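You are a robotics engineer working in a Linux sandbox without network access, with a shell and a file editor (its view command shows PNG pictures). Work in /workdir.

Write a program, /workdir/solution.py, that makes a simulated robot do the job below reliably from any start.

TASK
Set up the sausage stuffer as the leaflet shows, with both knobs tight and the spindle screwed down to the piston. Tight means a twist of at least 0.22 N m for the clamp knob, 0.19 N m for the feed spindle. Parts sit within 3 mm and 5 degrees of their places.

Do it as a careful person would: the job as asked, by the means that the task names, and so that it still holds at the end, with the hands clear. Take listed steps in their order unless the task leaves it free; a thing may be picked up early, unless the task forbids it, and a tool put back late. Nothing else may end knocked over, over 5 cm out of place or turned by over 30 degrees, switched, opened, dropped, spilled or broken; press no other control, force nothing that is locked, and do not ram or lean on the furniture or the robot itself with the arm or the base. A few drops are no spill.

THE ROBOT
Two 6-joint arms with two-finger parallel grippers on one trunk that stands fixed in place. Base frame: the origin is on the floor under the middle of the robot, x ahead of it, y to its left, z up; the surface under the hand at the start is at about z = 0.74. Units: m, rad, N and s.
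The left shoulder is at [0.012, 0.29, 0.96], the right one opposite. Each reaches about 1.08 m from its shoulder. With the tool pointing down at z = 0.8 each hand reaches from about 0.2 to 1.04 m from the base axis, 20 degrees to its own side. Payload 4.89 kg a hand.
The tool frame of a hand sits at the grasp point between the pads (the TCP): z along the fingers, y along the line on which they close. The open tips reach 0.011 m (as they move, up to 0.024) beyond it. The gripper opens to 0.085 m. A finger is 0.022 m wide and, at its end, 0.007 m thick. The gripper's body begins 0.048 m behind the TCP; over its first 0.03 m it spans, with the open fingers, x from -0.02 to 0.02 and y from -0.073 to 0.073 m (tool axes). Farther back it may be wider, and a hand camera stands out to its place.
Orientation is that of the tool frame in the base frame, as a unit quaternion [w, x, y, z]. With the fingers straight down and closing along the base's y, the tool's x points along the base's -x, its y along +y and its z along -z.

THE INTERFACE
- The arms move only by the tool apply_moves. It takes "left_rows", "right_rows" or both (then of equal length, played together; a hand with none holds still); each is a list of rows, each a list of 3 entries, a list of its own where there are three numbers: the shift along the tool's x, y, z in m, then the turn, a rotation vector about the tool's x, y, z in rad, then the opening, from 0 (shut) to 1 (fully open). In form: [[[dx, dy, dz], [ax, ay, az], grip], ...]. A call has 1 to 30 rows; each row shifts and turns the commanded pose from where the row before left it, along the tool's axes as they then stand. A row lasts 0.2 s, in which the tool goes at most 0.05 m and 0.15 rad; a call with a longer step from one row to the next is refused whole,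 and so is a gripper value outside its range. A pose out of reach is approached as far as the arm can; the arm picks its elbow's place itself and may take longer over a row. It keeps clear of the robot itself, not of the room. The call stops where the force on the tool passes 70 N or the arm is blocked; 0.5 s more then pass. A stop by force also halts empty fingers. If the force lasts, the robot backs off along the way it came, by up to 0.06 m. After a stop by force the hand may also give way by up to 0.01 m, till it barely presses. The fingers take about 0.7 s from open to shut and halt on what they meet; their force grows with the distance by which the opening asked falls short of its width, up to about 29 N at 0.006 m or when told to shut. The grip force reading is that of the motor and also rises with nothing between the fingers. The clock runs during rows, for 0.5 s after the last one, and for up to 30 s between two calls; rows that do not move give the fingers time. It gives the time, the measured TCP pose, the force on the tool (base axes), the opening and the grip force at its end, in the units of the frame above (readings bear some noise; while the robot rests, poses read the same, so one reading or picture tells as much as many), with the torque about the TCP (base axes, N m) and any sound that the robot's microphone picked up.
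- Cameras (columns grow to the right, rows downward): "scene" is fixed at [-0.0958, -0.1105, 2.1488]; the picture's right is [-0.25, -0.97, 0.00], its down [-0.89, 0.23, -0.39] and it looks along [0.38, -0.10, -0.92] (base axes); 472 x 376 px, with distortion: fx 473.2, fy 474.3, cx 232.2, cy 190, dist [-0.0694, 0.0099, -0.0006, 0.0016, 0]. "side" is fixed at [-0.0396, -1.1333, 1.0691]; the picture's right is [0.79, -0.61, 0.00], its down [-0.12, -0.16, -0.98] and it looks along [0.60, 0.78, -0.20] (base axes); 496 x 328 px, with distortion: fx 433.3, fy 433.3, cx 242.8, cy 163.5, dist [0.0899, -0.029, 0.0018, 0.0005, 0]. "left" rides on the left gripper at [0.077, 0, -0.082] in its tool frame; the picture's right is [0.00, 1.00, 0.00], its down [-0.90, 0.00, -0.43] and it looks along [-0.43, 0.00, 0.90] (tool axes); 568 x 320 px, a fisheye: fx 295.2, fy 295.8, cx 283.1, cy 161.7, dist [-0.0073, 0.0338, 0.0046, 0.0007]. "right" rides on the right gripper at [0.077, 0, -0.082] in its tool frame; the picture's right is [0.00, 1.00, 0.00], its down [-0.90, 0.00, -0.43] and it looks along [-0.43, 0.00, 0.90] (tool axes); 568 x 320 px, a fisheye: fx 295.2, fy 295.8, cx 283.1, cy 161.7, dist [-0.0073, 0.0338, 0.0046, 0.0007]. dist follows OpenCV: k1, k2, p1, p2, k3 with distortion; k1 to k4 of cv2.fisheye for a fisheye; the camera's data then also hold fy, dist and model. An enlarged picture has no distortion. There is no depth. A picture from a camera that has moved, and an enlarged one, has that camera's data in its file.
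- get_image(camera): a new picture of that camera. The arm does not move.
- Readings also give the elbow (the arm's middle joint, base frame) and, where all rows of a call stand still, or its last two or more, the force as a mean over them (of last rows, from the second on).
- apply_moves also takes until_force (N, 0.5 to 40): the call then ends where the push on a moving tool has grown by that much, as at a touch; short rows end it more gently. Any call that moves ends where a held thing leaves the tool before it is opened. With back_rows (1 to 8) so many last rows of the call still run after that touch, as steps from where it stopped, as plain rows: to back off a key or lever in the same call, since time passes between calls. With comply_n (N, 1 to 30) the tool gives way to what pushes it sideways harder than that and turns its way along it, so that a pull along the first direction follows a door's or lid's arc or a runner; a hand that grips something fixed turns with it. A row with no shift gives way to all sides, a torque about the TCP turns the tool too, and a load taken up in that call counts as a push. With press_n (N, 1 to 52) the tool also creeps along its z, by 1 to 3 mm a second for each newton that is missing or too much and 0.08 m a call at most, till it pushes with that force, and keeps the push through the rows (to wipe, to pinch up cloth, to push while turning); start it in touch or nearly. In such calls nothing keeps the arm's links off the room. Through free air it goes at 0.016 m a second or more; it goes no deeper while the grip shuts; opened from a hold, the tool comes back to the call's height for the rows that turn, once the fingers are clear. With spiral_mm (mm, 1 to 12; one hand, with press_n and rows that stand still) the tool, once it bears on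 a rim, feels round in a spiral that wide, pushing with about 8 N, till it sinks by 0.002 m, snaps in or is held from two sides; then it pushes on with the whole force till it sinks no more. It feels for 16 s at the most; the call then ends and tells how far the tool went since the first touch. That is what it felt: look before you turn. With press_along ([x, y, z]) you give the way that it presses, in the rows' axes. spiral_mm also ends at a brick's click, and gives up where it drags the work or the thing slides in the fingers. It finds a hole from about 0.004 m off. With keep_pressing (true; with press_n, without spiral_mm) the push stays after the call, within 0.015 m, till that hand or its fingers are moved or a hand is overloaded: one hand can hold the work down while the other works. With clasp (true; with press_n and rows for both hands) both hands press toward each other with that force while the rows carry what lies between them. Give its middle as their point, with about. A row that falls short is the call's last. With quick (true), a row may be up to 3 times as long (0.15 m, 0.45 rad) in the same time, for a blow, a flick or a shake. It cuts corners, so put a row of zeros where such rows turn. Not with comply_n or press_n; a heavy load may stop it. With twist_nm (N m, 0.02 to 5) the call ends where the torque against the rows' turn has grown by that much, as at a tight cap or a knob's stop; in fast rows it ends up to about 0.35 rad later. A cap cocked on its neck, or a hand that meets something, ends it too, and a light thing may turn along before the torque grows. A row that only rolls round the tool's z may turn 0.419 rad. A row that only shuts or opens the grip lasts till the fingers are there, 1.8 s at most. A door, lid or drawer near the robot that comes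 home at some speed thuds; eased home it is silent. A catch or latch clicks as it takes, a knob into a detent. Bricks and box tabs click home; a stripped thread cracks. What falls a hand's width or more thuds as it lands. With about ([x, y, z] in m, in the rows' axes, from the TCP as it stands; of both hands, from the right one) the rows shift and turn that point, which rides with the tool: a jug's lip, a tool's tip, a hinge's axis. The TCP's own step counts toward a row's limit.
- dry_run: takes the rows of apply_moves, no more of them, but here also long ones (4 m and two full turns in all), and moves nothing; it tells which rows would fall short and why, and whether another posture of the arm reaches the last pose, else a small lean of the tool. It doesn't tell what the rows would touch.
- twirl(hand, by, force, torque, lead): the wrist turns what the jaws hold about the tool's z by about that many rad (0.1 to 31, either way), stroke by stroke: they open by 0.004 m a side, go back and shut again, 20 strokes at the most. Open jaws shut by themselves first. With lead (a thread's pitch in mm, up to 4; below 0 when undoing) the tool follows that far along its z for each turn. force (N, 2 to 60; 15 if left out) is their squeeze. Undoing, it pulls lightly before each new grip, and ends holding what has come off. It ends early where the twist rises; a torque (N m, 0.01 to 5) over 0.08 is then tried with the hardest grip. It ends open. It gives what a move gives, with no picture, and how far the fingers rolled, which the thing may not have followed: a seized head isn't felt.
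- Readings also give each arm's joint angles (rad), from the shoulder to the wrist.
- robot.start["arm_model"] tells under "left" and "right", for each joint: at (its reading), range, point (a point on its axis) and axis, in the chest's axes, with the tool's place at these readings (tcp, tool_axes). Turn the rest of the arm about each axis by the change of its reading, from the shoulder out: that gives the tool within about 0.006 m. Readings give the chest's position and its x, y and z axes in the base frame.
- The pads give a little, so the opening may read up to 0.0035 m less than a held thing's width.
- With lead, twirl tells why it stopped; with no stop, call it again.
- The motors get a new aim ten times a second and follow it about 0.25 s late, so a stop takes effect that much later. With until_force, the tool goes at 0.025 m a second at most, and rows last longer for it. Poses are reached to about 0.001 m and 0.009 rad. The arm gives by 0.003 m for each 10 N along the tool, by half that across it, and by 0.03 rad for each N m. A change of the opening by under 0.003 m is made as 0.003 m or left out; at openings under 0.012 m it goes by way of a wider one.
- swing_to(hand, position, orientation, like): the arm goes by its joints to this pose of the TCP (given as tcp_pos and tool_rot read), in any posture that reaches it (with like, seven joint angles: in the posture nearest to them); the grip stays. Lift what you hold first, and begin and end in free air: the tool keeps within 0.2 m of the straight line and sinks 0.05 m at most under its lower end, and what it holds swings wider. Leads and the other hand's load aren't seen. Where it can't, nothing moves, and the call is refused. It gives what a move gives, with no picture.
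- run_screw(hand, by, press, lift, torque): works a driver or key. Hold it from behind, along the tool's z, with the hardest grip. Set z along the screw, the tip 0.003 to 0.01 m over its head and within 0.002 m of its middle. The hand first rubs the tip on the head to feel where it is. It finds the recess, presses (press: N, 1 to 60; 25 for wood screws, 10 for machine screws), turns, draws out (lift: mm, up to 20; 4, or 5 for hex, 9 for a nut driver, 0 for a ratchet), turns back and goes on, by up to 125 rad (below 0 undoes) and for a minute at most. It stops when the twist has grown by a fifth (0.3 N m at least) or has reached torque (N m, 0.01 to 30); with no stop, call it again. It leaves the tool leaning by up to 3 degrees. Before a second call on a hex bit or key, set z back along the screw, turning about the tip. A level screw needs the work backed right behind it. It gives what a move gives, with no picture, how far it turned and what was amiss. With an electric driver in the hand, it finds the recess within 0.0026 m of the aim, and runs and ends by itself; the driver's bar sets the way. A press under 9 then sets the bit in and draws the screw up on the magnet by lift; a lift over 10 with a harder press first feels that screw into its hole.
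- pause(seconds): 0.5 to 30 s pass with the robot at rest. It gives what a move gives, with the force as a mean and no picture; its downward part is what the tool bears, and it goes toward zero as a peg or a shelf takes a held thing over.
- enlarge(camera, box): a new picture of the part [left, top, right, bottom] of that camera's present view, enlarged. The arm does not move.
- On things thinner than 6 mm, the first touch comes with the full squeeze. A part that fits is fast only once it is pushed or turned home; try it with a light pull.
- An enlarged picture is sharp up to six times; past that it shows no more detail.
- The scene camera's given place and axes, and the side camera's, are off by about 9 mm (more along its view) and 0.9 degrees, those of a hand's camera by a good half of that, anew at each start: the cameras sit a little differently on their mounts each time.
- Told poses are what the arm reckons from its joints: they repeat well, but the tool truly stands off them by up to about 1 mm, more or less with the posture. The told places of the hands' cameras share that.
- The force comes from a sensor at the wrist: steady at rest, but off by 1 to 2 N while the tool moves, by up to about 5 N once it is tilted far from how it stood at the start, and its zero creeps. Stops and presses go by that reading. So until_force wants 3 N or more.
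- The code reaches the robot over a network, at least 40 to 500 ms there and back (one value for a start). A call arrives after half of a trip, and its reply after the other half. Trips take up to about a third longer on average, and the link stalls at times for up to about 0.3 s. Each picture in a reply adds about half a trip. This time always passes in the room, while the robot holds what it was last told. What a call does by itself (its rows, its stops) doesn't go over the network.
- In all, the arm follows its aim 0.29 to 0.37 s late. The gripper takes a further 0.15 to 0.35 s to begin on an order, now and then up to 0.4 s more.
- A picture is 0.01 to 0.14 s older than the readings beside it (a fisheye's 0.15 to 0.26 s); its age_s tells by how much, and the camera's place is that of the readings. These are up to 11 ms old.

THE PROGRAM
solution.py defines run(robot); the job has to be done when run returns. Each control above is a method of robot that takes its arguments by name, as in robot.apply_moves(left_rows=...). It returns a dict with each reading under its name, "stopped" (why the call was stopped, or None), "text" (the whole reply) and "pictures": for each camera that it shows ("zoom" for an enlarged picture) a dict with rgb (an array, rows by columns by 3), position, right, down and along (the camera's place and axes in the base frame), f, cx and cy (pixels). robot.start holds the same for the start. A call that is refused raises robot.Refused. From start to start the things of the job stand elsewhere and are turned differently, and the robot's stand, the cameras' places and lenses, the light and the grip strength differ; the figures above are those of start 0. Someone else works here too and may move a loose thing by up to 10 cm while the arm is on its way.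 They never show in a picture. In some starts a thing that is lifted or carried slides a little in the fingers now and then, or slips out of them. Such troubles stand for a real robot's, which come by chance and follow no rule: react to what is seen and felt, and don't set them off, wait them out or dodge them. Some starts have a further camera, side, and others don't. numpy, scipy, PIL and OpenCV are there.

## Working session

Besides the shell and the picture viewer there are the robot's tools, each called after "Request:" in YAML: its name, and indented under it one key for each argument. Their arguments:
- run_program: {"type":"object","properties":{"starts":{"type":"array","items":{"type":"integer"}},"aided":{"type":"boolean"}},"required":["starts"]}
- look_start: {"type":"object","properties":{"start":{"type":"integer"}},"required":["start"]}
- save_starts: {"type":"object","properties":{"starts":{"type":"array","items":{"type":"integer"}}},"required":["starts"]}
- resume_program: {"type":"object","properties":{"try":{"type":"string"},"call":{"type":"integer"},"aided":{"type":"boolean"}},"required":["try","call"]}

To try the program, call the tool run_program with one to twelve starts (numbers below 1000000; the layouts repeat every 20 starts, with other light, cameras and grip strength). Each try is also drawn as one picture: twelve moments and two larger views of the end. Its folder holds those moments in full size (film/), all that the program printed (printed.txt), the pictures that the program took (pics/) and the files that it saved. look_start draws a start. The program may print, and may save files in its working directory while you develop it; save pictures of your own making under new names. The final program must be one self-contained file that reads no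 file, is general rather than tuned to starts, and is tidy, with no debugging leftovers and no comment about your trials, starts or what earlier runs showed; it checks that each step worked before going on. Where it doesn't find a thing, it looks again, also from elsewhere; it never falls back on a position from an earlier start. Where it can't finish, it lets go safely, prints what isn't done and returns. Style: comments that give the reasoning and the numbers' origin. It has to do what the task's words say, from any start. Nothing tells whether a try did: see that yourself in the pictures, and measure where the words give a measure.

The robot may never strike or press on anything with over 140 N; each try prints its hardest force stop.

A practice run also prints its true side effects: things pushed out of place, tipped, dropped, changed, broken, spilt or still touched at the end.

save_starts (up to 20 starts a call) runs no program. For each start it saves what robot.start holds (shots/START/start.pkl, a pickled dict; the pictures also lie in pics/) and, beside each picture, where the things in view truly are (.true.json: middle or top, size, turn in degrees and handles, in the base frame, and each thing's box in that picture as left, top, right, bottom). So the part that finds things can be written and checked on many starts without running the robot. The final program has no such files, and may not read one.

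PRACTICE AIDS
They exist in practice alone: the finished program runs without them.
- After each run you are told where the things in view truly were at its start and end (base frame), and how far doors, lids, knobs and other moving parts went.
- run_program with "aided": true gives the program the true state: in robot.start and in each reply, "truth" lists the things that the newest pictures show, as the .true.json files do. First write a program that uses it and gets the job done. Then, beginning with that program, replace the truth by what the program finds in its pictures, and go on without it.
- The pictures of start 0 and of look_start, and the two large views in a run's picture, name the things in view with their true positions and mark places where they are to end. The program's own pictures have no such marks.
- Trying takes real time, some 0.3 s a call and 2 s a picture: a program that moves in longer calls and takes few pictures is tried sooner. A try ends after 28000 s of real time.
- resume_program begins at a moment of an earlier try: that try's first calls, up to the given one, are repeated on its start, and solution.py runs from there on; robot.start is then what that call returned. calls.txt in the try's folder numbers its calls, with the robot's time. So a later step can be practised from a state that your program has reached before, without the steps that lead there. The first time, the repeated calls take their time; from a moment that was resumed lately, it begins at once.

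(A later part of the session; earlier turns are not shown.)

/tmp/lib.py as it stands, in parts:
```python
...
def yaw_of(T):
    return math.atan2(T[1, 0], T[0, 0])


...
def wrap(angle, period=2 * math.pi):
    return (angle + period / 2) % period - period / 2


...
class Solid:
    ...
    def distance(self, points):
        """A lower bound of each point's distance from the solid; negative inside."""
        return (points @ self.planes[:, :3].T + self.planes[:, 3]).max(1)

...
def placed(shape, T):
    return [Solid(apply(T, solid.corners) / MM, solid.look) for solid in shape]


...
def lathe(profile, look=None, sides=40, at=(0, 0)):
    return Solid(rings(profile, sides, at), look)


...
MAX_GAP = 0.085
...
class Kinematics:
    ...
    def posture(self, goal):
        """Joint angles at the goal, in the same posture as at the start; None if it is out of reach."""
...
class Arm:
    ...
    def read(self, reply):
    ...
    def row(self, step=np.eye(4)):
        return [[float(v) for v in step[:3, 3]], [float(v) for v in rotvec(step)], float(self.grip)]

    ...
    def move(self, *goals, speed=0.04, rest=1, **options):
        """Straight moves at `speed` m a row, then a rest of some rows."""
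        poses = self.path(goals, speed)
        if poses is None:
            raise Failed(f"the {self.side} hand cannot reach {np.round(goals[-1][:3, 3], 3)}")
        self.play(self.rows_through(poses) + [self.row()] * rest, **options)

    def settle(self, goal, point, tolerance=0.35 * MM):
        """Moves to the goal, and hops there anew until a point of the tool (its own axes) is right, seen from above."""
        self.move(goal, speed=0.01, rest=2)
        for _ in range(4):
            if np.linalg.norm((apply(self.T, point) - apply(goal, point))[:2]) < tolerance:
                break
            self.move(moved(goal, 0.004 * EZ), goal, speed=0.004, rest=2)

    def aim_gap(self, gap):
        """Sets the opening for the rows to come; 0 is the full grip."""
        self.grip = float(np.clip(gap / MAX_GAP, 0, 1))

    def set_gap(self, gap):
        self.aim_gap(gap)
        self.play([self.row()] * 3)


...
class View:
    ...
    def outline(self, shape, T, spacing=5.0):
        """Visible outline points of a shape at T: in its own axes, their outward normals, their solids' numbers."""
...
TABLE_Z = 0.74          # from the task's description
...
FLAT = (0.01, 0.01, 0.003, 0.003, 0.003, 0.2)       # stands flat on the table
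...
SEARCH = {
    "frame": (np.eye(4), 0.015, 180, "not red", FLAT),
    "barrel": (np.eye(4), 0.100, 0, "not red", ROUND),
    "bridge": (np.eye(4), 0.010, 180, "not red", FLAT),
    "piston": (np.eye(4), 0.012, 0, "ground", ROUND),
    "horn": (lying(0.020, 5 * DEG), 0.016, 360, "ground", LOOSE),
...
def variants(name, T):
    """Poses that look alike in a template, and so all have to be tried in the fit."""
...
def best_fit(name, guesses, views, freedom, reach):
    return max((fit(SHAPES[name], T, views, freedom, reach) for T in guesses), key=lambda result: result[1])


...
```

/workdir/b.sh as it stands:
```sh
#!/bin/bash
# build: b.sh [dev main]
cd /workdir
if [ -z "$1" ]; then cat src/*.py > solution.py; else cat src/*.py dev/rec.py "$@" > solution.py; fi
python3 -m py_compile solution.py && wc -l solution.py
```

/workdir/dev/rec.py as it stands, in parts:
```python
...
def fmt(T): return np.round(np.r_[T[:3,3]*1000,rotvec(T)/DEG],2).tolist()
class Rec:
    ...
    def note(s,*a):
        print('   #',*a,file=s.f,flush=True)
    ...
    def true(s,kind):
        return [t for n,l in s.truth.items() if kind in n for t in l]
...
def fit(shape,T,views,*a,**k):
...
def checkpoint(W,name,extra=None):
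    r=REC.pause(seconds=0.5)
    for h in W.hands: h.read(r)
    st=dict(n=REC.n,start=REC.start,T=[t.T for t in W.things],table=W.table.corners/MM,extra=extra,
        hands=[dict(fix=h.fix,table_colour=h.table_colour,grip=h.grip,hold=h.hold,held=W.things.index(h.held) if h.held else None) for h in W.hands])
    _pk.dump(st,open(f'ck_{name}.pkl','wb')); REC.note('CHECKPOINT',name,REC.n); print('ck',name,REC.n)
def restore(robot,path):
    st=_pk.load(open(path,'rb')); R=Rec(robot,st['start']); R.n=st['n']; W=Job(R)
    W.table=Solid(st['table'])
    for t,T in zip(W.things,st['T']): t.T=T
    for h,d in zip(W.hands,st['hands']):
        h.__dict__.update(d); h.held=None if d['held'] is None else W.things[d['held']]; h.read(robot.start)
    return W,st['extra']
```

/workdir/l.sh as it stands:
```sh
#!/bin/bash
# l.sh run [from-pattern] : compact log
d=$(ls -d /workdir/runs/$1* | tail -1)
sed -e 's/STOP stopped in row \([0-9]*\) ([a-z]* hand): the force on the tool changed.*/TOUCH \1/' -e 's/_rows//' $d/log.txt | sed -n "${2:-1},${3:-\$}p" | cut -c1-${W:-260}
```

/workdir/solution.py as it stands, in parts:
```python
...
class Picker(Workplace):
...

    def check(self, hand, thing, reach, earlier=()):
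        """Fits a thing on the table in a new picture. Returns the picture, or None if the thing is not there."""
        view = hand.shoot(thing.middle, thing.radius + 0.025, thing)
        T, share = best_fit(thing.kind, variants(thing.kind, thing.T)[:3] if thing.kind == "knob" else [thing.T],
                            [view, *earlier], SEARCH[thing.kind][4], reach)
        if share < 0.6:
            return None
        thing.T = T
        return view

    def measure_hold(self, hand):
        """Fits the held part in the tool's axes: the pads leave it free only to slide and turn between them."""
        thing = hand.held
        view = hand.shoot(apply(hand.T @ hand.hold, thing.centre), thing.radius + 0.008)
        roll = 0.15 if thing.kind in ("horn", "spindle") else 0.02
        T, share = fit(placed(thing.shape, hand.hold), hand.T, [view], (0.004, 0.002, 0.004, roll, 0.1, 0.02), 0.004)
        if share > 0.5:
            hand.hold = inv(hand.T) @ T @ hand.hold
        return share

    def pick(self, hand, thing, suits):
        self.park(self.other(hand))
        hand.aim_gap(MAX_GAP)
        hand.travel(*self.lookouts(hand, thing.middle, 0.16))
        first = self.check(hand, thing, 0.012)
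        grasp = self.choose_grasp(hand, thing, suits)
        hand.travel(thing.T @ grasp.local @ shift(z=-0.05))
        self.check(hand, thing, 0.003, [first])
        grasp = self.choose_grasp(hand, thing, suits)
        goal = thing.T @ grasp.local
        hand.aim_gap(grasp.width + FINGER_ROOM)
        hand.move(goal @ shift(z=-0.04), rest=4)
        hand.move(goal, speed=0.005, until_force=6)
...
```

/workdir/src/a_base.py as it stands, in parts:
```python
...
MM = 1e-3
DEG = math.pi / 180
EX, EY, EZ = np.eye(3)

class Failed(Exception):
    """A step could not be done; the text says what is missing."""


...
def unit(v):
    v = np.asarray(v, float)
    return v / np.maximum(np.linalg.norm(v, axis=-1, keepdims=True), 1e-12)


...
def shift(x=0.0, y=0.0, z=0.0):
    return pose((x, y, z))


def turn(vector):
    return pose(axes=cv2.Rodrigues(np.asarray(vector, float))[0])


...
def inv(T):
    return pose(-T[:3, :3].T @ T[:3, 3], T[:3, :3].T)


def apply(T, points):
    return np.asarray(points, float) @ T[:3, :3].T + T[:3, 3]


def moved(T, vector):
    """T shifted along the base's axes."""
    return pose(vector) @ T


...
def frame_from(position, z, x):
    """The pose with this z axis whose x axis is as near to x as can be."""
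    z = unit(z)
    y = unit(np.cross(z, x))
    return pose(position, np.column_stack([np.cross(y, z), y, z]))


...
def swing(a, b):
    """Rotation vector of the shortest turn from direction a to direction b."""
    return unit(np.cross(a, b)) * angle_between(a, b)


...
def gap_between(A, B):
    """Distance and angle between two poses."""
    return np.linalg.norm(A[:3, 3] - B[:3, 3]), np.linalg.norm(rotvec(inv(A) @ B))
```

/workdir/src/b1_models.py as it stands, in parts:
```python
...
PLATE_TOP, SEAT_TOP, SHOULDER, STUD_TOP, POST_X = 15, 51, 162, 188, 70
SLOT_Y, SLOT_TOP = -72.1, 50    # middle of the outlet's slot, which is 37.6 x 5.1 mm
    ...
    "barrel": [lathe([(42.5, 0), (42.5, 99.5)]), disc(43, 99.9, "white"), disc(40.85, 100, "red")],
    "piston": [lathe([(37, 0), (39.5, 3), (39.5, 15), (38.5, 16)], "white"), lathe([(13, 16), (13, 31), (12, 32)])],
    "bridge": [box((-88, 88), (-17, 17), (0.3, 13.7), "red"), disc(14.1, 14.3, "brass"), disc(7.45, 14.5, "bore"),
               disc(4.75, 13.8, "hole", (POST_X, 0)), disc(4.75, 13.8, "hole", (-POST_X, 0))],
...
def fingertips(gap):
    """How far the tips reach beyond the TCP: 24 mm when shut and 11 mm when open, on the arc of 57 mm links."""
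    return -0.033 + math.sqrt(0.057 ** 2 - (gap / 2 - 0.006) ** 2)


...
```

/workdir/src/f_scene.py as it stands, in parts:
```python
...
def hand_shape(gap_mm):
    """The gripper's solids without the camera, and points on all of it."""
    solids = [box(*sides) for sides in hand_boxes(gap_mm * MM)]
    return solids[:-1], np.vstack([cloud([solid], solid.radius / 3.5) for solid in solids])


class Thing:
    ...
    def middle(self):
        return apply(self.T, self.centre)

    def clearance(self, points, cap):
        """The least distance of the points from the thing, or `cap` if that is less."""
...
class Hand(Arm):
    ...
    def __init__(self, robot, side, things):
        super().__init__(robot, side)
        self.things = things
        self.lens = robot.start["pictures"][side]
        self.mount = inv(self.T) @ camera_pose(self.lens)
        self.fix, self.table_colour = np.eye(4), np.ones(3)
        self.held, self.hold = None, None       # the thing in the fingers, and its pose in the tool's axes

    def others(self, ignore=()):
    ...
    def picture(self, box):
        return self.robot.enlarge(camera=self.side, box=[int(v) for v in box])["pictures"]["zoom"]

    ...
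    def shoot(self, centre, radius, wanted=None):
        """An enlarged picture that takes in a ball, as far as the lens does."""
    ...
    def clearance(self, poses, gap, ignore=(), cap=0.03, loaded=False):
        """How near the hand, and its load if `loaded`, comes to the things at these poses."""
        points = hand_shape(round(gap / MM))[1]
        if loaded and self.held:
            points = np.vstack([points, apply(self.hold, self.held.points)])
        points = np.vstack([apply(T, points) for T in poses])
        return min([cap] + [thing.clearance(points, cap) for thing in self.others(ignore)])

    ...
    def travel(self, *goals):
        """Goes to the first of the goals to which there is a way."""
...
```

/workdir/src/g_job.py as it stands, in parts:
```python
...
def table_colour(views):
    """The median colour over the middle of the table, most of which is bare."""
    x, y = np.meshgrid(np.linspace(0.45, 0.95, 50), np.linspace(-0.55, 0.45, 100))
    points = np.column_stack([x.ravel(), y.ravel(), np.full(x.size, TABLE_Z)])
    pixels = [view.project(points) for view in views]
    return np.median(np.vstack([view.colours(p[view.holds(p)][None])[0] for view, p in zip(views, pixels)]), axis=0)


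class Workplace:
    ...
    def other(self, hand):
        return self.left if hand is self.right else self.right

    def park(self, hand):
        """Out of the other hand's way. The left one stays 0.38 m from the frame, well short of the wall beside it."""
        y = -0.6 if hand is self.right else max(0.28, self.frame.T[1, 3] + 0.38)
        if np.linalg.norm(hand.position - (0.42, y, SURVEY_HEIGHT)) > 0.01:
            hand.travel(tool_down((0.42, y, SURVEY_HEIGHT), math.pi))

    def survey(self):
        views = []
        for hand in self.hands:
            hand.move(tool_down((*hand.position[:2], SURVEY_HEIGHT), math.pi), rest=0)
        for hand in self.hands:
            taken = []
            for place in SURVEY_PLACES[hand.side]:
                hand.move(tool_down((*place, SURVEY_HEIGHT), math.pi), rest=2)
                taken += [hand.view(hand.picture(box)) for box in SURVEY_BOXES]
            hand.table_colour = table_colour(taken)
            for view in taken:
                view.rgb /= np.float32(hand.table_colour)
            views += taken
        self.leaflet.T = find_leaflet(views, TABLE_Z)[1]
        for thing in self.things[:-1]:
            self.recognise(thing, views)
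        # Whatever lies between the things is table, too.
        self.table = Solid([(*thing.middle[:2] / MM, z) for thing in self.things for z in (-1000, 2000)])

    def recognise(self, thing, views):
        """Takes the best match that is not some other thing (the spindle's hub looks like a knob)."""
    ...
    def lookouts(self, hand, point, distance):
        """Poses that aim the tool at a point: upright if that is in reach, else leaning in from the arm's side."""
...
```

```bash
cd /workdir && python3 - <<'E'
import re
def sub(path,a,b,cnt=1):
    s=open(path).read(); assert a in s,(path,a); open(path,'w').write(s.replace(a,b,cnt))
sub('src/b1_models.py','''    "piston": [lathe([(37, 0), (39.5, 3), (39.5, 15), (38.5, 16)], "white"), lathe([(13, 16), (13, 31), (12, 32)])],
''','''    # Of the piston only the land above its blue sealing ring has a plain outline.
    "piston": [lathe([(39, 9.9), (39, 15), (38, 16)], "white"), lathe([(37, 0), (39, 2), (39, 9.4)]),
               lathe([(13, 16), (13, 31), (12, 32)])],
''')
sub('src/a_base.py','''class Failed(Exception):
    """A step could not be done; the text says what is missing."""
''','''class Failed(Exception):
    """A try at a step went wrong; the text says how."""
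''')
E
cat > src/h_pick.py <<'E'


# ----------------------------------------------------------------------------
# Taking parts up and putting them down
# ----------------------------------------------------------------------------

# The tool's pose in the part's axes, the part's width there, and how much less this grasp is liked (in mm of room).
Grasp = namedtuple("Grasp", "local width penalty")
FINGER_ROOM = 0.020     # the fingers come down this much wider than the part


def grasp_at(point, z, x, width, depth, penalty=0.0):
    """Fingers along z whose tips, shut on `width`, reach `depth` past the point (all in mm)."""
    return Grasp(frame_from(np.array(point) * MM + unit(z) * (depth * MM - fingertips(width * MM)), z, x), width * MM, penalty)


def level(degrees):
    return np.array([math.cos(degrees * DEG), math.sin(degrees * DEG), 0])


def grasps(thing):
    if thing.kind == "barrel":
        # Wider than the jaws, so it is pinched by its wall; the tips stay 6 mm above the meat.
        return [grasp_at(41.5 * level(a) + 100 * EZ, -EZ, level(a + side), 4, 22) for a in range(0, 360, 20) for side in (90, -90)]
    if thing.kind == "piston":
        return [grasp_at((0, 0, 32), -EZ, level(a), 26, 14) for a in range(0, 360, 20)]
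    if thing.kind == "bridge":
        return [grasp_at((x, 0, 14), -EZ, level(a), 34, 11, abs(x) / 4) for a in (0, 180) for x in (0, -20, 20)]
    if thing.kind == "knob":
        return [grasp_at((0, 0, 20), -EZ, level(a + 22.5), 31.4, 14) for a in range(0, 360, 45)]
    if thing.kind == "spindle" and thing.T[2, 2] > 0.8:
        # Upright, it is taken by the hub, with the handle between the fingers.
        return [grasp_at((0, 0, 108), -EZ, level(a), 30, 21) for a in (0, 180)]
    down = -thing.T[2, :3]
    bearing = math.atan2(down[1], down[0]) / DEG
    if thing.kind == "spindle":
        return [grasp_at((0, 0, z), level(bearing), side * EZ, 12.6, depth, abs(z - 52) / 4 + 7 - depth)
                for z in (52, 44, 36) for side in (1, -1) for depth in (7, 5)]
    # The horn's flange has to stand square in its slot. If the horn lies rolled, the tool leans by that much in
    # all: a share of it now, the rest at the slot.
    square = 90 * round(bearing / 90)
    found = [grasp_at((0, 0, z), level(square + share * (bearing - square)), side * EZ, 18, depth,
                      abs(z - 45) / 6 + 8 - depth + abs((share - 0.5) * (bearing - square)) / 4 + 12 * (side > 0))
             for z in (45, 35, 65) for side in (1, -1) for depth in (8, 5) for share in (0, 0.5, 1)]
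    return [Grasp(g.local @ turn(EZ * a * DEG), g.width, g.penalty + abs(a) / 2) for g in found for a in (0, -8, 8)]


class Picker(Workplace):
    def placings(self, hand, thing, hold, width, targets):
        """The targets at which the hand can set the part down, held so, and let go: the roomiest first."""
        found = []
        for target in targets:
            T = target @ inv(hold)
            q = hand.joints.posture(T)
            if q is not None and hand.joints.posture(moved(T, 0.06 * EZ)) is not None and T[2, 2] < -0.8:
                ignore = [thing, self.barrel] if thing is self.piston else [thing]
                room = hand.clearance([T], width + 0.012, ignore, cap=0.012)
                if room > 0.002:
                    found.append((room / MM - abs(q[5]), target))
        return [target for _, target in sorted(found, key=lambda item: -item[0])]

    def choose_grasp(self, hand, thing, suits):
        """The grasp with the most room round the fingers that is in reach and suits what comes next."""
        options = []
        for grasp in grasps(thing):
            T = thing.T @ grasp.local
            q = hand.joints.posture(T)
            if q is not None and hand.joints.posture(T @ shift(z=-0.1)) is not None:
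                gap = grasp.width + FINGER_ROOM
                room = hand.clearance([T, T @ shift(z=-0.02)], gap, [thing], cap=0.010)
                lowest = apply(T, hand_shape(round(grasp.width / MM))[1])[:, 2].min() - TABLE_Z
                if min(room, lowest) > 0:
                    options.append((room / MM - grasp.penalty - 0.5 * abs(q[5]), grasp))
        return next((grasp for _, grasp in sorted(options, key=lambda item: -item[0]) if suits(hand, grasp)), None)

    def pick(self, hand, thing, suits):
        """Looks from 0.16 m and again from just above the grasp, then takes the part and lifts it 0.05 m."""
        def best_grasp():
            grasp = self.choose_grasp(hand, thing, suits)
            if grasp is None:
                raise Failed(f"the {hand.side} hand finds no hold on the {thing.kind}")
            return grasp

        first = self.locate(hand, thing)
        hand.travel(thing.T @ best_grasp().local @ shift(z=-0.05))
        if not self.check(hand, thing, 0.003, [first]):
            self.search(hand, thing)
            raise Failed(f"the {thing.kind} was moved")
        grasp = best_grasp()
        if gap_between(hand.T, thing.T @ grasp.local @ shift(z=-0.05))[1] > 0.1:
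            hand.travel(thing.T @ grasp.local @ shift(z=-0.05))
        hand.take(thing, grasp)
        hand.move(moved(hand.T, 0.05 * EZ), speed=0.015, rest=2)

    def fetch(self, thing, suits):
        """Takes a part up with the nearer hand that has a suitable grasp; returns that hand, or None."""
        for hand in sorted(self.hands, key=lambda h: np.linalg.norm(h.joints.points[0] - thing.middle)):
            if self.choose_grasp(hand, thing, suits):
                self.park(self.other(hand))
                self.pick(hand, thing, suits)
                return hand
        return None

    def leads_to(self, thing, targets):
        """A test of whether a hand with some grasp can bring the part to one of the targets."""
        return lambda hand, grasp: bool(self.placings(hand, thing, inv(grasp.local), grasp.width, targets))

    def free_spots(self, thing, keep_clear):
        """Poses for a thing on bare table, as it lies now: nearest first, but with 45 mm round it if that can be had."""
        others = [other for other in self.things if other is not thing and other.T is not None]
        spots = []
        for x, y in itertools.product(np.arange(0.36, 0.9, 0.03), np.arange(-0.5, 0.5, 0.03)):
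            step = np.array([x, y, 0]) - thing.middle * (1, 1, 0)
            if self.table.distance(thing.middle[None] + step)[0] < 0.01:
                points = apply(moved(thing.T, step), thing.points[::3])
                room = min(other.clearance(points, 0.045) for other in others + keep_clear)
                if room > 0.02:
                    spots.append((np.linalg.norm(step) - 10 * room, moved(thing.T, step)))
        return [T for _, T in sorted(spots, key=lambda item: item[0])]

    def set_aside(self, thing, keep_clear=(), good=lambda T: True):
        """Moves a part to a free spot that is `good`."""
        spots = list(itertools.islice(filter(good, self.free_spots(thing, list(keep_clear))), 5))
        hand = self.fetch(thing, self.leads_to(thing, spots))
        if hand is None:
            raise Failed(f"no hand can move the {thing.kind}")
        self.put_down(hand, spots)

    def put_down(self, hand, spots):
        goal = self.placings(hand, hand.held, hand.hold, hand.width, spots)[0] @ inv(hand.hold)
        hand.travel(moved(goal, 0.025 * EZ))
        hand.move(moved(goal, 0.006 * EZ), speed=0.01, rest=0)
        hand.move(moved(goal, -0.003 * EZ), speed=0.0015, rest=0, until_force=4)
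        hand.let_go()
E
python3 - <<'E'
def sub(path,a,b,cnt=1):
    s=open(path).read(); assert a in s,(path,a); open(path,'w').write(s.replace(a,b,cnt))
sub('/workdir/src/f_scene.py','''        self.held, self.hold = None, None       # the thing in the fingers, and its pose in the tool's axes
''','''        self.held, self.hold, self.width = None, None, 0.0     # the thing in the fingers, its pose in the tool's axes

    def play(self, rows, **options):
        """Runs rows, and makes sure that the load is still there and that only a wanted touch has stopped them."""
        super().play(rows, **options)
        if self.held and self.gap < 0.5 * self.width:
            thing, self.held = self.held, None
            thing.T = moved(thing.T, (apply(self.T @ self.hold, thing.centre) - thing.middle) * (1, 1, 0))
            raise Failed(f"the {thing.kind} slipped out of the {self.side} hand")
        if self.stopped and not options:
            raise Failed(f"the {self.side} hand was stopped: {self.stopped}")
''')
s=open('/workdir/src/f_scene.py').read()
s+='''
    def take(self, thing, grasp):
        """Comes down the last 0.04 m by feel, and grips."""
        goal = thing.T @ grasp.local
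        self.aim_gap(grasp.width + FINGER_ROOM)
        self.move(goal @ shift(z=-0.04), rest=4)
        self.move(goal, speed=0.005, until_force=6)
        if gap_between(self.T, goal)[0] > 0.003:
            self.move(self.T @ shift(z=-0.04), speed=0.02)
            raise Failed(f"the fingers met something on their way to the {thing.kind}")
        self.set_gap(0)
        if abs(self.gap - grasp.width) > min(0.004, 0.6 * grasp.width):
            self.set_gap(grasp.width + FINGER_ROOM)
            self.move(self.T @ shift(z=-0.04), speed=0.02)
            raise Failed(f"the fingers missed the {thing.kind}")
        self.held, self.hold, self.width = thing, inv(self.T) @ thing.T, grasp.width
        if thing.kind in ("horn", "spindle"):
            # The flat pads turn a round shaft square to the line on which they close.
            axis = self.hold[:3, 2]
            self.hold = turn(swing(axis, axis * (1, 0, 1))) @ self.hold

    def measure_hold(self):
        """Fits the held part in the tool's axes: the pads leave it free only to slide and turn between them."""
        thing = self.held
        view = self.shoot(apply(self.T @ self.hold, thing.centre), thing.radius + 0.008)
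        freedom = np.r_[0.004, 0.002, 0.004, 0.02, 0.1, 0.02]
        if thing.kind in ("horn", "spindle"):
            freedom[3 + np.abs(self.hold[:3, 2]).argmax()] = 0.15
        T, share = fit(placed(thing.shape, self.hold), self.T, [view], freedom, 0.004)
        if share > 0.5:
            self.hold = inv(self.T) @ T @ self.hold
        return share

    def let_go(self):
        """Opens a little, notes where the part now is, and draws the fingers straight back."""
        self.held.T, self.held = self.T @ self.hold, None
        self.set_gap(self.width + 0.012)
        self.move(self.T @ shift(z=-0.045), speed=0.02, rest=0)
'''
open('/workdir/src/f_scene.py','w').write(s)
sub('/workdir/src/g_job.py','''    def survey(self):
        views = []
''','''    def overview(self):
        """Pictures of the whole table, in colours relative to the table's."""
        views = []
''')
sub('/workdir/src/g_job.py','''            hand.table_colour = table_colour(taken)
            for view in taken:
                view.rgb /= np.float32(hand.table_colour)
            views += taken
        self.leaflet.T''','''            colour = table_colour(taken)
            hand.table_colour = hand.table_colour * colour
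            for view in taken:
                view.rgb /= np.float32(colour)
            views += taken
        return views

    def survey(self):
        views = self.overview()
        self.leaflet.T''')
s=open('/workdir/src/g_job.py').read()
s+='''
    def check(self, hand, thing, reach, earlier=()):
        """Fits a thing in a new picture. Returns the picture, or None if the thing is not where it was."""
        view = hand.shoot(thing.middle, thing.radius + 0.025, thing)
        freedom = SEARCH[thing.kind][4]
        T, share = best_fit(thing.kind, variants(thing.kind, thing.T) if thing.kind == "knob" else [thing.T], [view], freedom, reach)
        if share < 0.6:
            return None
        # An earlier picture from elsewhere tells the distance better, if it shows the thing at the same place.
        both, joint_share = fit(thing.shape, T, [view, *earlier], freedom, 0.003)
        thing.T = both if joint_share > share - 0.15 else T
        return view

    def locate(self, hand, thing):
        """Fits a thing from 0.16 m above it, after searching for it if it is not where it was."""
        hand.aim_gap(MAX_GAP)
        for _ in range(3):
            hand.travel(*self.lookouts(hand, thing.middle, 0.16))
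            view = self.check(hand, thing, 0.012)
            if view:
                return view
            self.search(hand, thing)
        raise Failed(f"the {thing.kind} is not clear to see")

    def search(self, hand, thing):
        """Looks for a thing 0.12 m round its last place, and then all over the table."""
        hand.travel(*self.lookouts(hand, thing.middle, 0.3))
        if not self.recognise(thing, [hand.shoot(thing.middle, thing.radius + 0.12)]):
            self.park(hand)
            if not self.recognise(thing, self.overview()):
                raise Failed(f"the {thing.kind} is nowhere to be seen")
'''
open('/workdir/src/g_job.py','w').write(s)
E
cat > src/i_place.py <<'E'


# ----------------------------------------------------------------------------
# The job
# ----------------------------------------------------------------------------

def spun(T, count):
    return [T @ turn(EZ * 2 * math.pi * k / count) for k in range(count)]


# Where a part belongs in the frame's axes, with all its equivalent turns; how far above that it first meets its
# counterpart; and the push (N) at which it counts as down.
Seat = namedtuple("Seat", "poses entry push")
BARREL_FOOT, MEAT_TOP, BRIDGE_TOP = 52, 124, 176    # mm
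SEATS = {
    "horn": Seat(spun(frame_from((0, (SLOT_Y + 1.8) * MM, 36 * MM), -EY, EX), 4), 0.035, 6),
    "barrel": Seat(spun(shift(z=BARREL_FOOT * MM), 18), 0.008, 7),
    "piston": Seat(spun(shift(z=MEAT_TOP * MM), 18), 0.028, 8),
    "bridge": Seat(spun(shift(z=SHOULDER * MM), 2), 0.026, 6),
}
# Sideways offsets (m) at which a part that does not go in is tried next.
PROBES = [np.zeros(3)] + [r * MM * level(a) for r in (1, 2) for a in (90, 270, 0, 180)]


def knob_seat(side):
    return Seat(spun(shift(x=side * POST_X * MM, z=0.1828), 16), 0.0052, 4)


class Job(Picker):
    def attempt(self, step, *arguments):
        for _ in range(4):
            try:
                return step(*arguments)
            except Failed as failure:
                print(failure)
                last = failure
        raise last

    def sight_frame(self, hand):
        view = hand.shoot(self.frame.middle, 0.13, self.frame)
        T, share = fit(self.frame.shape, self.frame.T, [view], (0.004, 0.004, 0.001, 0.002, 0.002, 0.03), 0.004)
        if share > 0.5:
            self.frame.T = T
        return share

    def make_room_for_horn(self):
        """Sets aside what lies where the horn and the fingers on it have to go."""
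        space = Thing("horn space", self.frame.T)
        for thing in (self.barrel, self.piston, self.bridge, self.spindle, *self.knobs):
            if space.clearance(apply(thing.T, thing.points), 0.01) < 0.005:
                self.set_aside(thing, [space])

    def fetch_for(self, thing, seat):
        """Takes a part up with a hand that reaches its seat; if none reaches both, the other hand brings it nearer."""
        suits = self.leads_to(thing, [self.frame.T @ T for T in seat.poses])

        def in_reach(T):
            return any(self.choose_grasp(hand, Thing(thing.kind, T), suits) for hand in self.hands)

        hand = self.fetch(thing, suits)
        if hand is None:
            self.set_aside(thing, good=in_reach)
            hand = self.fetch(thing, suits)
        if hand is None:
            raise Failed(f"no hand can carry the {thing.kind} to its place")
        return hand

    def insert(self, hand, seat):
        """Lowers the held part into its seat by feel. Where it meets a rim it is lifted and tried a little aside."""
        thing = hand.held
        target = inv(self.frame.T) @ self.placings(hand, thing, hand.hold, hand.width, [self.frame.T @ T for T in seat.poses])[0]

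        def goal(height, offset=0):
            return moved(self.frame.T @ moved(target, offset + height * EZ) @ inv(hand.hold), np.zeros(3))

        def height():
            return (inv(self.frame.T) @ hand.T @ hand.hold)[2, 3] - target[2, 3]

        hand.travel(goal(seat.entry + 0.012))
        for offset in PROBES:
            hand.measure_hold()
            self.sight_frame(hand)
            hand.settle(goal(seat.entry + 0.0025, offset), hand.hold[:3, 3])
            hand.move(goal(max(seat.entry - 0.005, 0.002), offset), speed=0.0007, rest=0, until_force=4)
            if not hand.stopped:
                hand.move(goal(-0.005, offset), speed=0.002, rest=0, until_force=seat.push)
            hand.measure_hold()
            if hand.stopped and height() < 0.0015:
                return
            hand.move(moved(hand.T, (seat.entry + 0.008 - height()) * EZ), speed=0.005, rest=2)
        raise Failed(f"the {thing.kind} does not go into its place")

    def fit_part(self, thing):
        hand = self.fetch_for(thing, SEATS[thing.kind])
        self.insert(hand, SEATS[thing.kind])
        hand.let_go()
E
python3 - <<'E'
def sub(path,a,b,cnt=1):
    s=open(path).read(); assert a in s,(path,a); open(path,'w').write(s.replace(a,b,cnt))
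sub('/workdir/dev/rec.py',"grip=h.grip,hold=h.hold,","grip=h.grip,hold=h.hold,width=h.width,")
E
cat > dev/m_t3.py <<'E'

def tw(hand,**k):
    r=hand.read(hand.robot.twirl(hand=hand.side,**k)); REC.note('knob',REC.true('knob'))
    return r
def run(robot):
    W,_=restore(robot,'/workdir/runs/014_start0/ck_piston.pkl'); R=REC
    W.attempt(W.fit_part,W.bridge); checkpoint(W,'bridge')
    th=W.knobs[0]; seat=knob_seat(1)
    hand=W.fetch_for(th,seat); W.insert(hand,seat); checkpoint(W,'knob')
    tw(hand,by=6.283,lead=1.25,torque=0.35); hand.shoot(hand.position,0.04)
    tw(hand,by=6.283,lead=1.25,torque=0.35); hand.shoot(hand.position,0.04); R.note(R.true('knob'))
E
./b.sh dev/m_t3.py
```

```text
1356 solution.py
```

Request:
resume_program:
  try: "014_start0"
  call: 158
  aided: true

```text
start 0: the program ran to its end; ended at 457 s after 59 calls; force stops 0; side effects: none; picture: runs/015_start0/film.png
truly, at the start (base frame, m): stuffer frame middle [0.484, -0.242, 0.834], turned 177.0 degrees; stuffing horn middle [0.328, -0.534, 0.753], turned -136.0 degrees; filled barrel middle [0.449, -0.044, 0.79], turned -145.0 degrees; piston middle [0.674, -0.023, 0.756], turned 47.0 degrees; bridge middle [0.417, 0.116, 0.747], turned 37.0 degrees; clamp knob middle [0.48, -0.534, 0.75], turned 2.0 degrees; clamp knob middle [0.318, -0.238, 0.75], turned -114.0 degrees; feed spindle middle [0.35, -0.424, 0.766], turned -168.0 degrees; drying board middle [0.436, -0.427, 0.759], turned -97.0 degrees; leaflet middle [0.74, -0.588, 0.873], turned -92.0 degrees
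truly, at the end (base frame, m): stuffer frame middle [0.484, -0.242, 0.834], turned 177.0 degrees; stuffing horn middle [0.491, -0.121, 0.774], turned 177.0 degrees; filled barrel middle [0.483, -0.247, 0.842], turned -171.0 degrees; piston middle [0.482, -0.247, 0.88], turned 24.0 degrees; bridge middle [0.484, -0.248, 0.909], turned -3.0 degrees; clamp knob middle [0.48, -0.534, 0.75], turned 2.0 degrees; clamp knob middle [0.414, -0.243, 0.931], turned -115.0 degrees; feed spindle middle [0.35, -0.424, 0.766], turned -168.0 degrees; drying board middle [0.436, -0.427, 0.759], turned -97.0 degrees
the bridge was moved
ck bridge 190
ck knob 213
```

```bash
cd /workdir && W=600 ./l.sh 015 | cut -c1-520
```

```text
160 mv right=17 t=300.9 p=[0.4204,-0.6012,1.1989] F=[-0.18,0.47,0.29] M=[-0.07,-0.01,0.0] gap=0.038 g=0.1 q6=-0.806  
162 mv left=14 t=304.7 p=[0.4103,0.1156,0.9052] F=[0.19,-0.09,-0.29] M=[0.0,0.04,0.0] gap=0.0853 g=0.0 q6=-0.291  
   # fit 163 check 0.99 d [5.65, -5.14, 1.5, 0.01, 0.01, -0.39]
   # fit 163 check 0.99 d [-0.0, 0.01, 0.03, 0.01, 0.01, -0.0]
165 mv left=15 t=309.1 p=[0.4177,0.1146,0.8155] F=[-0.09,0.03,-0.11] M=[-0.03,0.0,0.0] gap=0.0853 g=0.1 q6=1.051  
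   # fit 166 check 0.0 d [0.0, 0.0, 0.0, 0.0, 0.0, 0.0]
168 mv left=15 t=313.4 p=[0.4182,0.1145,1.0458] F=[-0.22,0.17,0.01] M=[-0.04,0.01,-0.02] gap=0.0853 g=0.1 q6=-0.284  
171 mv left=9 t=317.0 p=[0.3961,0.1814,0.907] F=[0.01,0.31,-0.11] M=[-0.08,0.01,0.0] gap=0.0853 g=0.1 q6=-0.339  
   # fit 172 check 0.99 d [-0.24, 0.66, -0.05, 0.0, 0.02, -0.01]
   # fit 172 check 0.99 d [-0.0, 0.0, 0.0, 0.0, 0.01, -0.0]
174 mv left=14 t=321.2 p=[0.3964,0.1815,0.8145] F=[0.17,-0.25,0.1] M=[-0.01,0.01,0.01] gap=0.0853 g=0.1 q6=0.901  
   # fit 175 check 1.0 d [0.23, 0.33, 0.12, -0.0, 0.04, 0.0]
   # fit 175 check 0.99 d [-0.17, -0.1, 0.31, -0.03, 0.09, -0.03]
176 mv left=5 t=323.5 p=[0.3952,0.1819,0.8059] F=[-0.33,-0.12,0.2] M=[0.01,-0.02,0.0] gap=0.054 g=0.1 q6=0.892  
177 mv left=13 until_force=6 t=326.9 p=[0.3953,0.1818,0.766] F=[0.0,-0.2,0.2] M=[0.01,0.01,0.0] gap=0.054 g=0.1 q6=0.892  
178 mv left=3 t=328.7 p=[0.3953,0.1818,0.766] F=[0.01,0.03,0.39] M=[-0.01,0.16,-0.06] gap=0.034 g=29.3 q6=0.892  
179 mv left=9 t=331.3 p=[0.3952,0.1822,0.8161] F=[-0.22,-0.04,-2.37] M=[0.0,0.02,-0.01] gap=0.034 g=28.4 q6=0.89  
181 mv left=25 t=337.5 p=[0.485,-0.2458,0.9672] F=[0.2,-0.08,-2.36] M=[-0.02,0.03,0.0] gap=0.034 g=28.5 q6=0.777  
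   # fit 182 measure_hold 0.97 d [-0.31, -0.1, 0.15, 0.11, -0.02, 0.21]
   # fit 183 sight_frame 1.0 d [-0.79, 0.34, 0.22, -0.0, 0.01, -0.19]
184 mv left=7 t=340.4 p=[0.4841,-0.2475,0.9569] F=[0.21,-0.04,-1.9] M=[0.0,0.02,-0.01] gap=0.034 g=28.5 q6=0.773  
185 mv left=14 until_force=4 t=344.0 p=[0.484,-0.2475,0.9497] F=[0.3,0.1,-2.3] M=[-0.02,0.04,0.01] gap=0.034 g=28.7 q6=0.773  
186 mv left=16 until_force=6 t=347.8 p=[0.4846,-0.2476,0.9284] F=[0.0,0.2,-1.4] M=[-0.02,0.05,-0.01] gap=0.034 g=28.2 q6=0.773 TOUCH 16
   # fit 187 measure_hold 0.89 d [-0.05, 0.05, -0.08, -0.02, 0.13, 0.11]
188 mv left=3 t=350.0 p=[0.4846,-0.2476,0.9286] F=[-0.03,0.01,-0.18] M=[-0.01,-0.02,0.0] gap=0.0456 g=0.1 q6=0.773  
189 mv left=6 t=352.0 p=[0.4842,-0.2478,0.9737] F=[0.2,-0.1,-0.8] M=[0.0,0.03,-0.01] gap=0.0456 g=0.1 q6=0.773  
190 pause seconds=0.5 t=353.1 p=[0.4204,-0.6012,1.1989] F=[-0.69,0.09,0.88] M=[-0.04,-0.08,-0.01] gap=0.038 g=0.0 q6=-0.806  
   # CHECKPOINT bridge 190
192 mv left=20 t=358.3 p=[0.4222,0.2809,1.1986] F=[-0.11,0.06,0.07] M=[0.01,0.01,-0.01] gap=0.0456 g=0.0 q6=0.007  
194 mv right=17 t=362.7 p=[0.3111,-0.2383,0.911] F=[0.01,-0.04,0.92] M=[0.05,-0.05,-0.01] gap=0.0853 g=0.0 q6=-0.445  
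   # fit 195 check 1.0 d [5.19, 0.25, -0.55, -0.0, -0.0, 18.2]
   # fit 195 check 1.0 d [5.07, -1.1, -0.54, -0.0, -0.0, 3.39]
   # fit 195 check 1.0 d [4.61, -2.38, -0.53, -0.0, -0.0, -11.43]
   # fit 195 check 1.0 d [0.02, 0.01, -0.07, -0.0, -0.0, 0.22]
197 mv right=10 t=366.3 p=[0.3185,-0.2379,0.8189] F=[-0.1,0.18,1.23] M=[-0.03,-0.04,0.01] gap=0.0853 g=0.1 q6=0.199  
   # fit 198 check 0.98 d [0.06, 0.14, 0.1, -0.0, 0.0, 0.12]
   # fit 198 check 0.98 d [0.09, 0.12, 0.1, 0.0, 0.0, -14.67]
   # fit 198 check 0.97 d [0.12, 0.09, 0.1, -0.0, 0.0, 14.92]
   # fit 198 check 0.99 d [0.03, -0.08, -0.19, -0.01, 0.0, -0.09]
199 mv right=5 t=368.8 p=[0.3179,-0.2377,0.8082] F=[-0.41,0.05,0.99] M=[0.03,-0.06,0.0] gap=0.0512 g=0.1 q6=0.201  
200 mv right=12 until_force=6 t=372.0 p=[0.3178,-0.2378,0.7685] F=[0.4,0.1,0.7] M=[-0.01,0.06,-0.01] gap=0.0512 g=0.1 q6=0.201  
201 mv right=3 t=373.8 p=[0.3177,-0.2378,0.7685] F=[0.35,-0.09,1.0] M=[0.03,0.08,0.0] gap=0.0313 g=28.6 q6=0.201  
202 mv right=9 t=376.4 p=[0.3175,-0.2379,0.818] F=[-0.41,0.47,-0.02] M=[-0.1,-0.01,-0.02] gap=0.0313 g=29.0 q6=0.201  
204 mv right=16 t=380.8 p=[0.4143,-0.2435,0.9694] F=[0.24,0.28,0.07] M=[0.0,0.06,0.01] gap=0.0313 g=28.6 q6=0.176  
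   # fit 205 measure_hold 0.99 d [-0.09, -0.06, -0.18, 0.04, -0.02, -0.04]
   # fit 206 sight_frame 0.92 d [0.7, -0.32, 0.19, -0.01, 0.01, 0.22]
207 mv right=3 t=382.9 p=[0.4142,-0.2434,0.9597] F=[-0.06,-0.02,0.66] M=[0.03,-0.01,-0.01] gap=0.0313 g=28.9 q6=0.176  
208 mv right=8 t=385.3 p=[0.4145,-0.2425,0.9597] F=[-0.05,0.54,0.27] M=[-0.08,0.02,-0.01] gap=0.0313 g=29.1 q6=0.18  
209 mv right=12 t=388.5 p=[0.414,-0.2432,0.9597] F=[-0.8,-0.09,0.61] M=[0.05,-0.14,0.0] gap=0.0313 g=28.4 q6=0.178  
210 mv right=12 until_force=4 t=391.8 p=[0.4143,-0.2433,0.9533] F=[-0.2,0.4,0.5] M=[-0.05,-0.04,0.0] gap=0.0313 g=28.7 q6=0.178  
211 mv right=7 until_force=4 t=393.2 p=[0.4141,-0.2433,0.9518] F=[-0.2,0.3,0.1] M=[0.01,0.04,0.02] gap=0.0313 g=28.6 q6=0.176 TOUCH 4
   # fit 212 measure_hold 0.59 d [0.02, -0.0, 0.03, -0.0, -0.09, 0.02]
213 pause seconds=0.5 t=394.8 p=[0.4141,-0.2433,0.9518] F=[0.05,0.03,0.4] M=[0.01,0.05,0.03] gap=0.0313 g=28.8 q6=0.176  
   # CHECKPOINT knob 213
214 twirl hand=right by=6.283 lead=1.25 torque=0.35 t=425.8 p=[0.4132,-0.2432,0.9513] F=[-0.28,0.66,0.93] M=[-0.09,0.0,0.02] gap=0.0477 g=0.0 q6=0.173  fingers rolled: 6.283 | strokes: 4
   # knob [{'name': 'clamp knob', 'centre': [0.48, -0.534, 0.75], 'size': [0.034, 0.034, 0.02], 'yaw': 2.0, 'tilt': 0, 'foot_top_z': [0.74, 0.76]}, {'name': 'clamp knob', 'centre': [0.414, -0.243, 0.932], 'size': [0.034, 0.034, 0.02], 'yaw': -116.0, 'tilt': 0, 'foot_top_z': [0.922, 0.942]}]
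216 twirl hand=right by=6.283 lead=1.25 torque=0.35 t=456.5 p=[0.4136,-0.2433,0.9506] F=[-0.38,-0.27,0.86] M=[0.01,-0.06,-0.01] gap=0.0477 g=0.1 q6=0.168  fingers rolled: 6.283 | strokes: 4
   # knob [{'name': 'clamp knob', 'centre': [0.48, -0.534, 0.75], 'size': [0.034, 0.034, 0.02], 'yaw': 2.0, 'tilt': 0, 'foot_top_z': [0.74, 0.76]}, {'name': 'clamp knob', 'centre': [0.414, -0.243, 0.931], 'size': [0.034, 0.034, 0.02], 'yaw': -115.0, 'tilt': 0, 'foot_top_z': [0.921, 0.941]}]
   # [{'name': 'clamp knob', 'centre': [0.48, -0.534, 0.75], 'size': [0.034, 0.034, 0.02], 'yaw': 2.0, 'tilt': 0, 'foot_top_z': [0.74, 0.76]}, {'name': 'clamp knob', 'centre': [0.414, -0.243, 0.931], 'size': [0.034, 0.034, 0.02], 'yaw': -115.0, 'tilt': 0, 'foot_top_z': [0.921, 0.941]}]
```

```bash
cd /workdir && tail -5 runs/015_start0/calls.txt; cat > dev/m_t3.py <<'E'

def tw(hand,**k):
    r=hand.read(hand.robot.twirl(hand=hand.side,**k))
    return r
def run(robot):
    W,_=restore(robot,'/workdir/runs/015_start0/ck_knob.pkl'); R=REC
    hand=W.right; th=hand.held; th.T=hand.T@hand.hold; hand.held=None
    for k in range(3):
        r=tw(hand,by=31 if k==0 else 3,lead=1.25,torque=0.35)
        v=hand.shoot(hand.position,0.04); R.note(R.true('knob'))
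        T,s=best_fit('knob',variants('knob',th.T),[v],FLAT,0.005); R.note(fmt(inv(W.frame.T)@T),s)
    R.note(r['text'])
E
./b.sh dev/m_t3.py
```

```text
213 394.8 s pause
214 425.8 s twirl
215 426.0 s enlarge
216 456.5 s twirl
217 456.7 s enlarge
1357 solution.py
```

Request:
resume_program:
  try: "015_start0"
  call: 216
  aided: true

```text
start 0: the program ran to its end; ended at 575 s after 6 calls; force stops 0; side effects: none; picture: runs/016_start0/film.png
truly, at the start (base frame, m): stuffer frame middle [0.484, -0.242, 0.834], turned 177.0 degrees; stuffing horn middle [0.328, -0.534, 0.753], turned -136.0 degrees; filled barrel middle [0.449, -0.044, 0.79], turned -145.0 degrees; piston middle [0.674, -0.023, 0.756], turned 47.0 degrees; bridge middle [0.417, 0.116, 0.747], turned 37.0 degrees; clamp knob middle [0.48, -0.534, 0.75], turned 2.0 degrees; clamp knob middle [0.318, -0.238, 0.75], turned -114.0 degrees; feed spindle middle [0.35, -0.424, 0.766], turned -168.0 degrees; drying board middle [0.436, -0.427, 0.759], turned -97.0 degrees; leaflet middle [0.74, -0.588, 0.873], turned -92.0 degrees
truly, at the end (base frame, m): stuffer frame middle [0.484, -0.242, 0.834], turned 177.0 degrees; stuffing horn middle [0.491, -0.121, 0.774], turned 177.0 degrees; filled barrel middle [0.483, -0.247, 0.842], turned -171.0 degrees; piston middle [0.482, -0.247, 0.88], turned 24.0 degrees; bridge middle [0.484, -0.248, 0.909], turned -3.0 degrees; clamp knob middle [0.48, -0.534, 0.75], turned 2.0 degrees; clamp knob middle [0.414, -0.243, 0.926], turned -59.0 degrees; feed spindle middle [0.35, -0.424, 0.766], turned -168.0 degrees; drying board middle [0.436, -0.427, 0.759], turned -97.0 degrees
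```

```bash
cd /workdir && W=600 ./l.sh 016 | cut -c1-520
```

```text
214 twirl hand=right by=31 lead=1.25 torque=0.35 t=524.4 p=[0.4134,-0.2433,0.9472] F=[-0.38,0.07,0.22] M=[0.04,-0.03,0.0] gap=0.0477 g=0.1 q6=2.616  fingers rolled: 18.151 | strokes: 7
   # [{'name': 'clamp knob', 'centre': [0.48, -0.534, 0.75], 'size': [0.034, 0.034, 0.02], 'yaw': 2.0, 'tilt': 0, 'foot_top_z': [0.74, 0.76]}, {'name': 'clamp knob', 'centre': [0.414, -0.243, 0.927], 'size': [0.034, 0.034, 0.02], 'yaw': -75.0, 'tilt': 0, 'foot_top_z': [0.917, 0.937]}]
   # fit 215 run 0.73 d [-0.34, -0.06, -4.86, -0.0, -0.0, -4.69]
   # fit 215 run 0.4 d [-3.45, -0.85, 0.23, 0.0, -0.0, -13.07]
   # fit 215 run 0.72 d [-0.31, 0.12, -4.84, -0.0, -0.0, 9.95]
   # [70.2, -0.06, 176.64, -0.75, -0.58, -162.03] 0.7322834645669292
216 twirl hand=right by=3 lead=1.25 torque=0.35 t=549.5 p=[0.4136,-0.2433,0.9468] F=[-0.04,0.63,0.15] M=[-0.09,0.0,-0.01] gap=0.0477 g=0.0 q6=2.485  fingers rolled: 3.002 | strokes: 3
   # [{'name': 'clamp knob', 'centre': [0.48, -0.534, 0.75], 'size': [0.034, 0.034, 0.02], 'yaw': 2.0, 'tilt': 0, 'foot_top_z': [0.74, 0.76]}, {'name': 'clamp knob', 'centre': [0.414, -0.243, 0.927], 'size': [0.034, 0.034, 0.02], 'yaw': 112.0, 'tilt': 0, 'foot_top_z': [0.917, 0.937]}]
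   # fit 217 run 0.66 d [-0.28, -0.09, -5.42, -0.0, -0.0, 2.79]
   # fit 217 run 0.67 d [-0.31, -0.03, -5.45, 0.0, -0.0, -11.61]
   # fit 217 run 0.64 d [-0.25, 0.07, -5.34, -0.0, -0.0, 17.08]
   # [70.14, -0.04, 176.05, -0.76, -0.51, -153.95] 0.6692913385826772
218 twirl hand=right by=3 lead=1.25 torque=0.35 t=574.9 p=[0.4135,-0.2434,0.9468] F=[-0.33,0.41,-0.02] M=[-0.03,-0.06,-0.01] gap=0.0477 g=0.0 q6=2.347  fingers rolled: 3.002 | strokes: 3
   # [{'name': 'clamp knob', 'centre': [0.48, -0.534, 0.75], 'size': [0.034, 0.034, 0.02], 'yaw': 2.0, 'tilt': 0, 'foot_top_z': [0.74, 0.76]}, {'name': 'clamp knob', 'centre': [0.414, -0.243, 0.926], 'size': [0.034, 0.034, 0.02], 'yaw': -59.0, 'tilt': 0, 'foot_top_z': [0.916, 0.936]}]
   # fit 219 run 0.72 d [-0.24, -0.12, -6.0, 0.0, -0.0, 10.9]
   # fit 219 run 0.72 d [-0.27, -0.06, -6.0, -0.0, -0.0, -3.78]
   # fit 219 run 0.55 d [1.5, -0.05, -4.12, -0.0, -0.0, -10.39]
   # [70.07, -0.05, 175.49, -0.76, -0.44, -146.44] 0.7222222222222222
   # t: 574.9
left_tcp_pos: [0.4223, 0.2811, 1.1983]
left_tool_rot: [0.002, 0.002, 1.0, -0.002]
left_contact_force: [0.6, 0.0, 0.2]
left_mean force: [0.59, 0.01, 0.16]
left_torque: [-0.01, 0.09, 0.0]
left_finger_gap: 0.0456
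left_grasp_force: 0.0
left_joint angles: [0.01, -0.291, 0.0, 1.676, 1.388, 1.567, 0.007]
left_elbow: [-0.0617, 0.4141, 1.3669]
right_tcp_pos: [0.4135, -0.2434, 0.9468]
right_tool_rot: [0.008, 0.896, 0.445, 0.0]
right_contact_force: [-0.3, 0.3, -0.2]
right_mean force: [-0.33, 0.41, -0.02]
right_torque: [-0.03, -0.06, -0.01]
right_finger_gap: 0.0477
right_grasp_force: 0.0
right_joint angles: [0.127, -0.168, 0.0, 2.246, 2.084, 1.585, 2.347]
right_elbow: [-0.0109, -0.4221, 1.379]
chest position: [-0.0001, 0.0001, 0.9601]
chest axes: [[1.0, 0.0, 0.0], [0.0, 1.0, 0.0], [0.0, 0.0, 1.0]]
fingers rolled: 3.002
strokes: 3
```

```bash
cd /workdir && tail -5 runs/016_start0/calls.txt; cat > dev/m_t3.py <<'E'

def run(robot):
    W,_=restore(robot,'/workdir/runs/015_start0/ck_knob.pkl'); R=REC
    hand=W.right; th=hand.held; th.T=hand.T@hand.hold; hand.held=None
    hand.aim_gap(0.044)
    hand.play([hand.row(turn(EZ*-0.3927))]*12+[hand.row()]*2)
    v=hand.shoot(hand.position,0.04)
    T,s=best_fit('knob',variants('knob',moved(th.T,-0.006*EZ)),[v],FLAT,0.003)
    off=wrap(yaw_of(T)+22.5*DEG-yaw_of(hand.T),45*DEG)
    hand.move(turn(EZ*0)@hand.T@turn(-EZ*off))
    hand.set_gap(0)
    for k in range(24):
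        hand.play([hand.row(shift(z=0.00002)@turn(EZ*0.1))]*2+[hand.row()]*2)
        if abs(hand.torque[2])>0.7: break
    hand.set_gap(0.044); hand.shoot(hand.position,0.04); R.note(R.true('knob'))
E
./b.sh dev/m_t3.py
```

```text
218 524.6 s enlarge
219 549.5 s twirl
220 549.7 s enlarge
221 574.9 s twirl
222 575.1 s enlarge
1360 solution.py
```

Request:
resume_program:
  try: "016_start0"
  call: 221
  aided: true

```text
start 0: the program ran to its end; ended at 623 s after 30 calls; force stops 0; side effects: none; picture: runs/017_start0/film.png
truly, at the start (base frame, m): stuffer frame middle [0.484, -0.242, 0.834], turned 177.0 degrees; stuffing horn middle [0.328, -0.534, 0.753], turned -136.0 degrees; filled barrel middle [0.449, -0.044, 0.79], turned -145.0 degrees; piston middle [0.674, -0.023, 0.756], turned 47.0 degrees; bridge middle [0.417, 0.116, 0.747], turned 37.0 degrees; clamp knob middle [0.48, -0.534, 0.75], turned 2.0 degrees; clamp knob middle [0.318, -0.238, 0.75], turned -114.0 degrees; feed spindle middle [0.35, -0.424, 0.766], turned -168.0 degrees; drying board middle [0.436, -0.427, 0.759], turned -97.0 degrees; leaflet middle [0.74, -0.588, 0.873], turned -92.0 degrees
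truly, at the end (base frame, m): stuffer frame middle [0.484, -0.242, 0.834], turned 177.0 degrees; stuffing horn middle [0.491, -0.121, 0.774], turned 177.0 degrees; filled barrel middle [0.483, -0.247, 0.842], turned -171.0 degrees; piston middle [0.482, -0.247, 0.88], turned 24.0 degrees; bridge middle [0.484, -0.248, 0.909], turned -3.0 degrees; clamp knob middle [0.48, -0.534, 0.75], turned 2.0 degrees; clamp knob middle [0.414, -0.243, 0.926], turned -148.0 degrees; feed spindle middle [0.35, -0.424, 0.766], turned -168.0 degrees; drying board middle [0.436, -0.427, 0.759], turned -97.0 degrees
```

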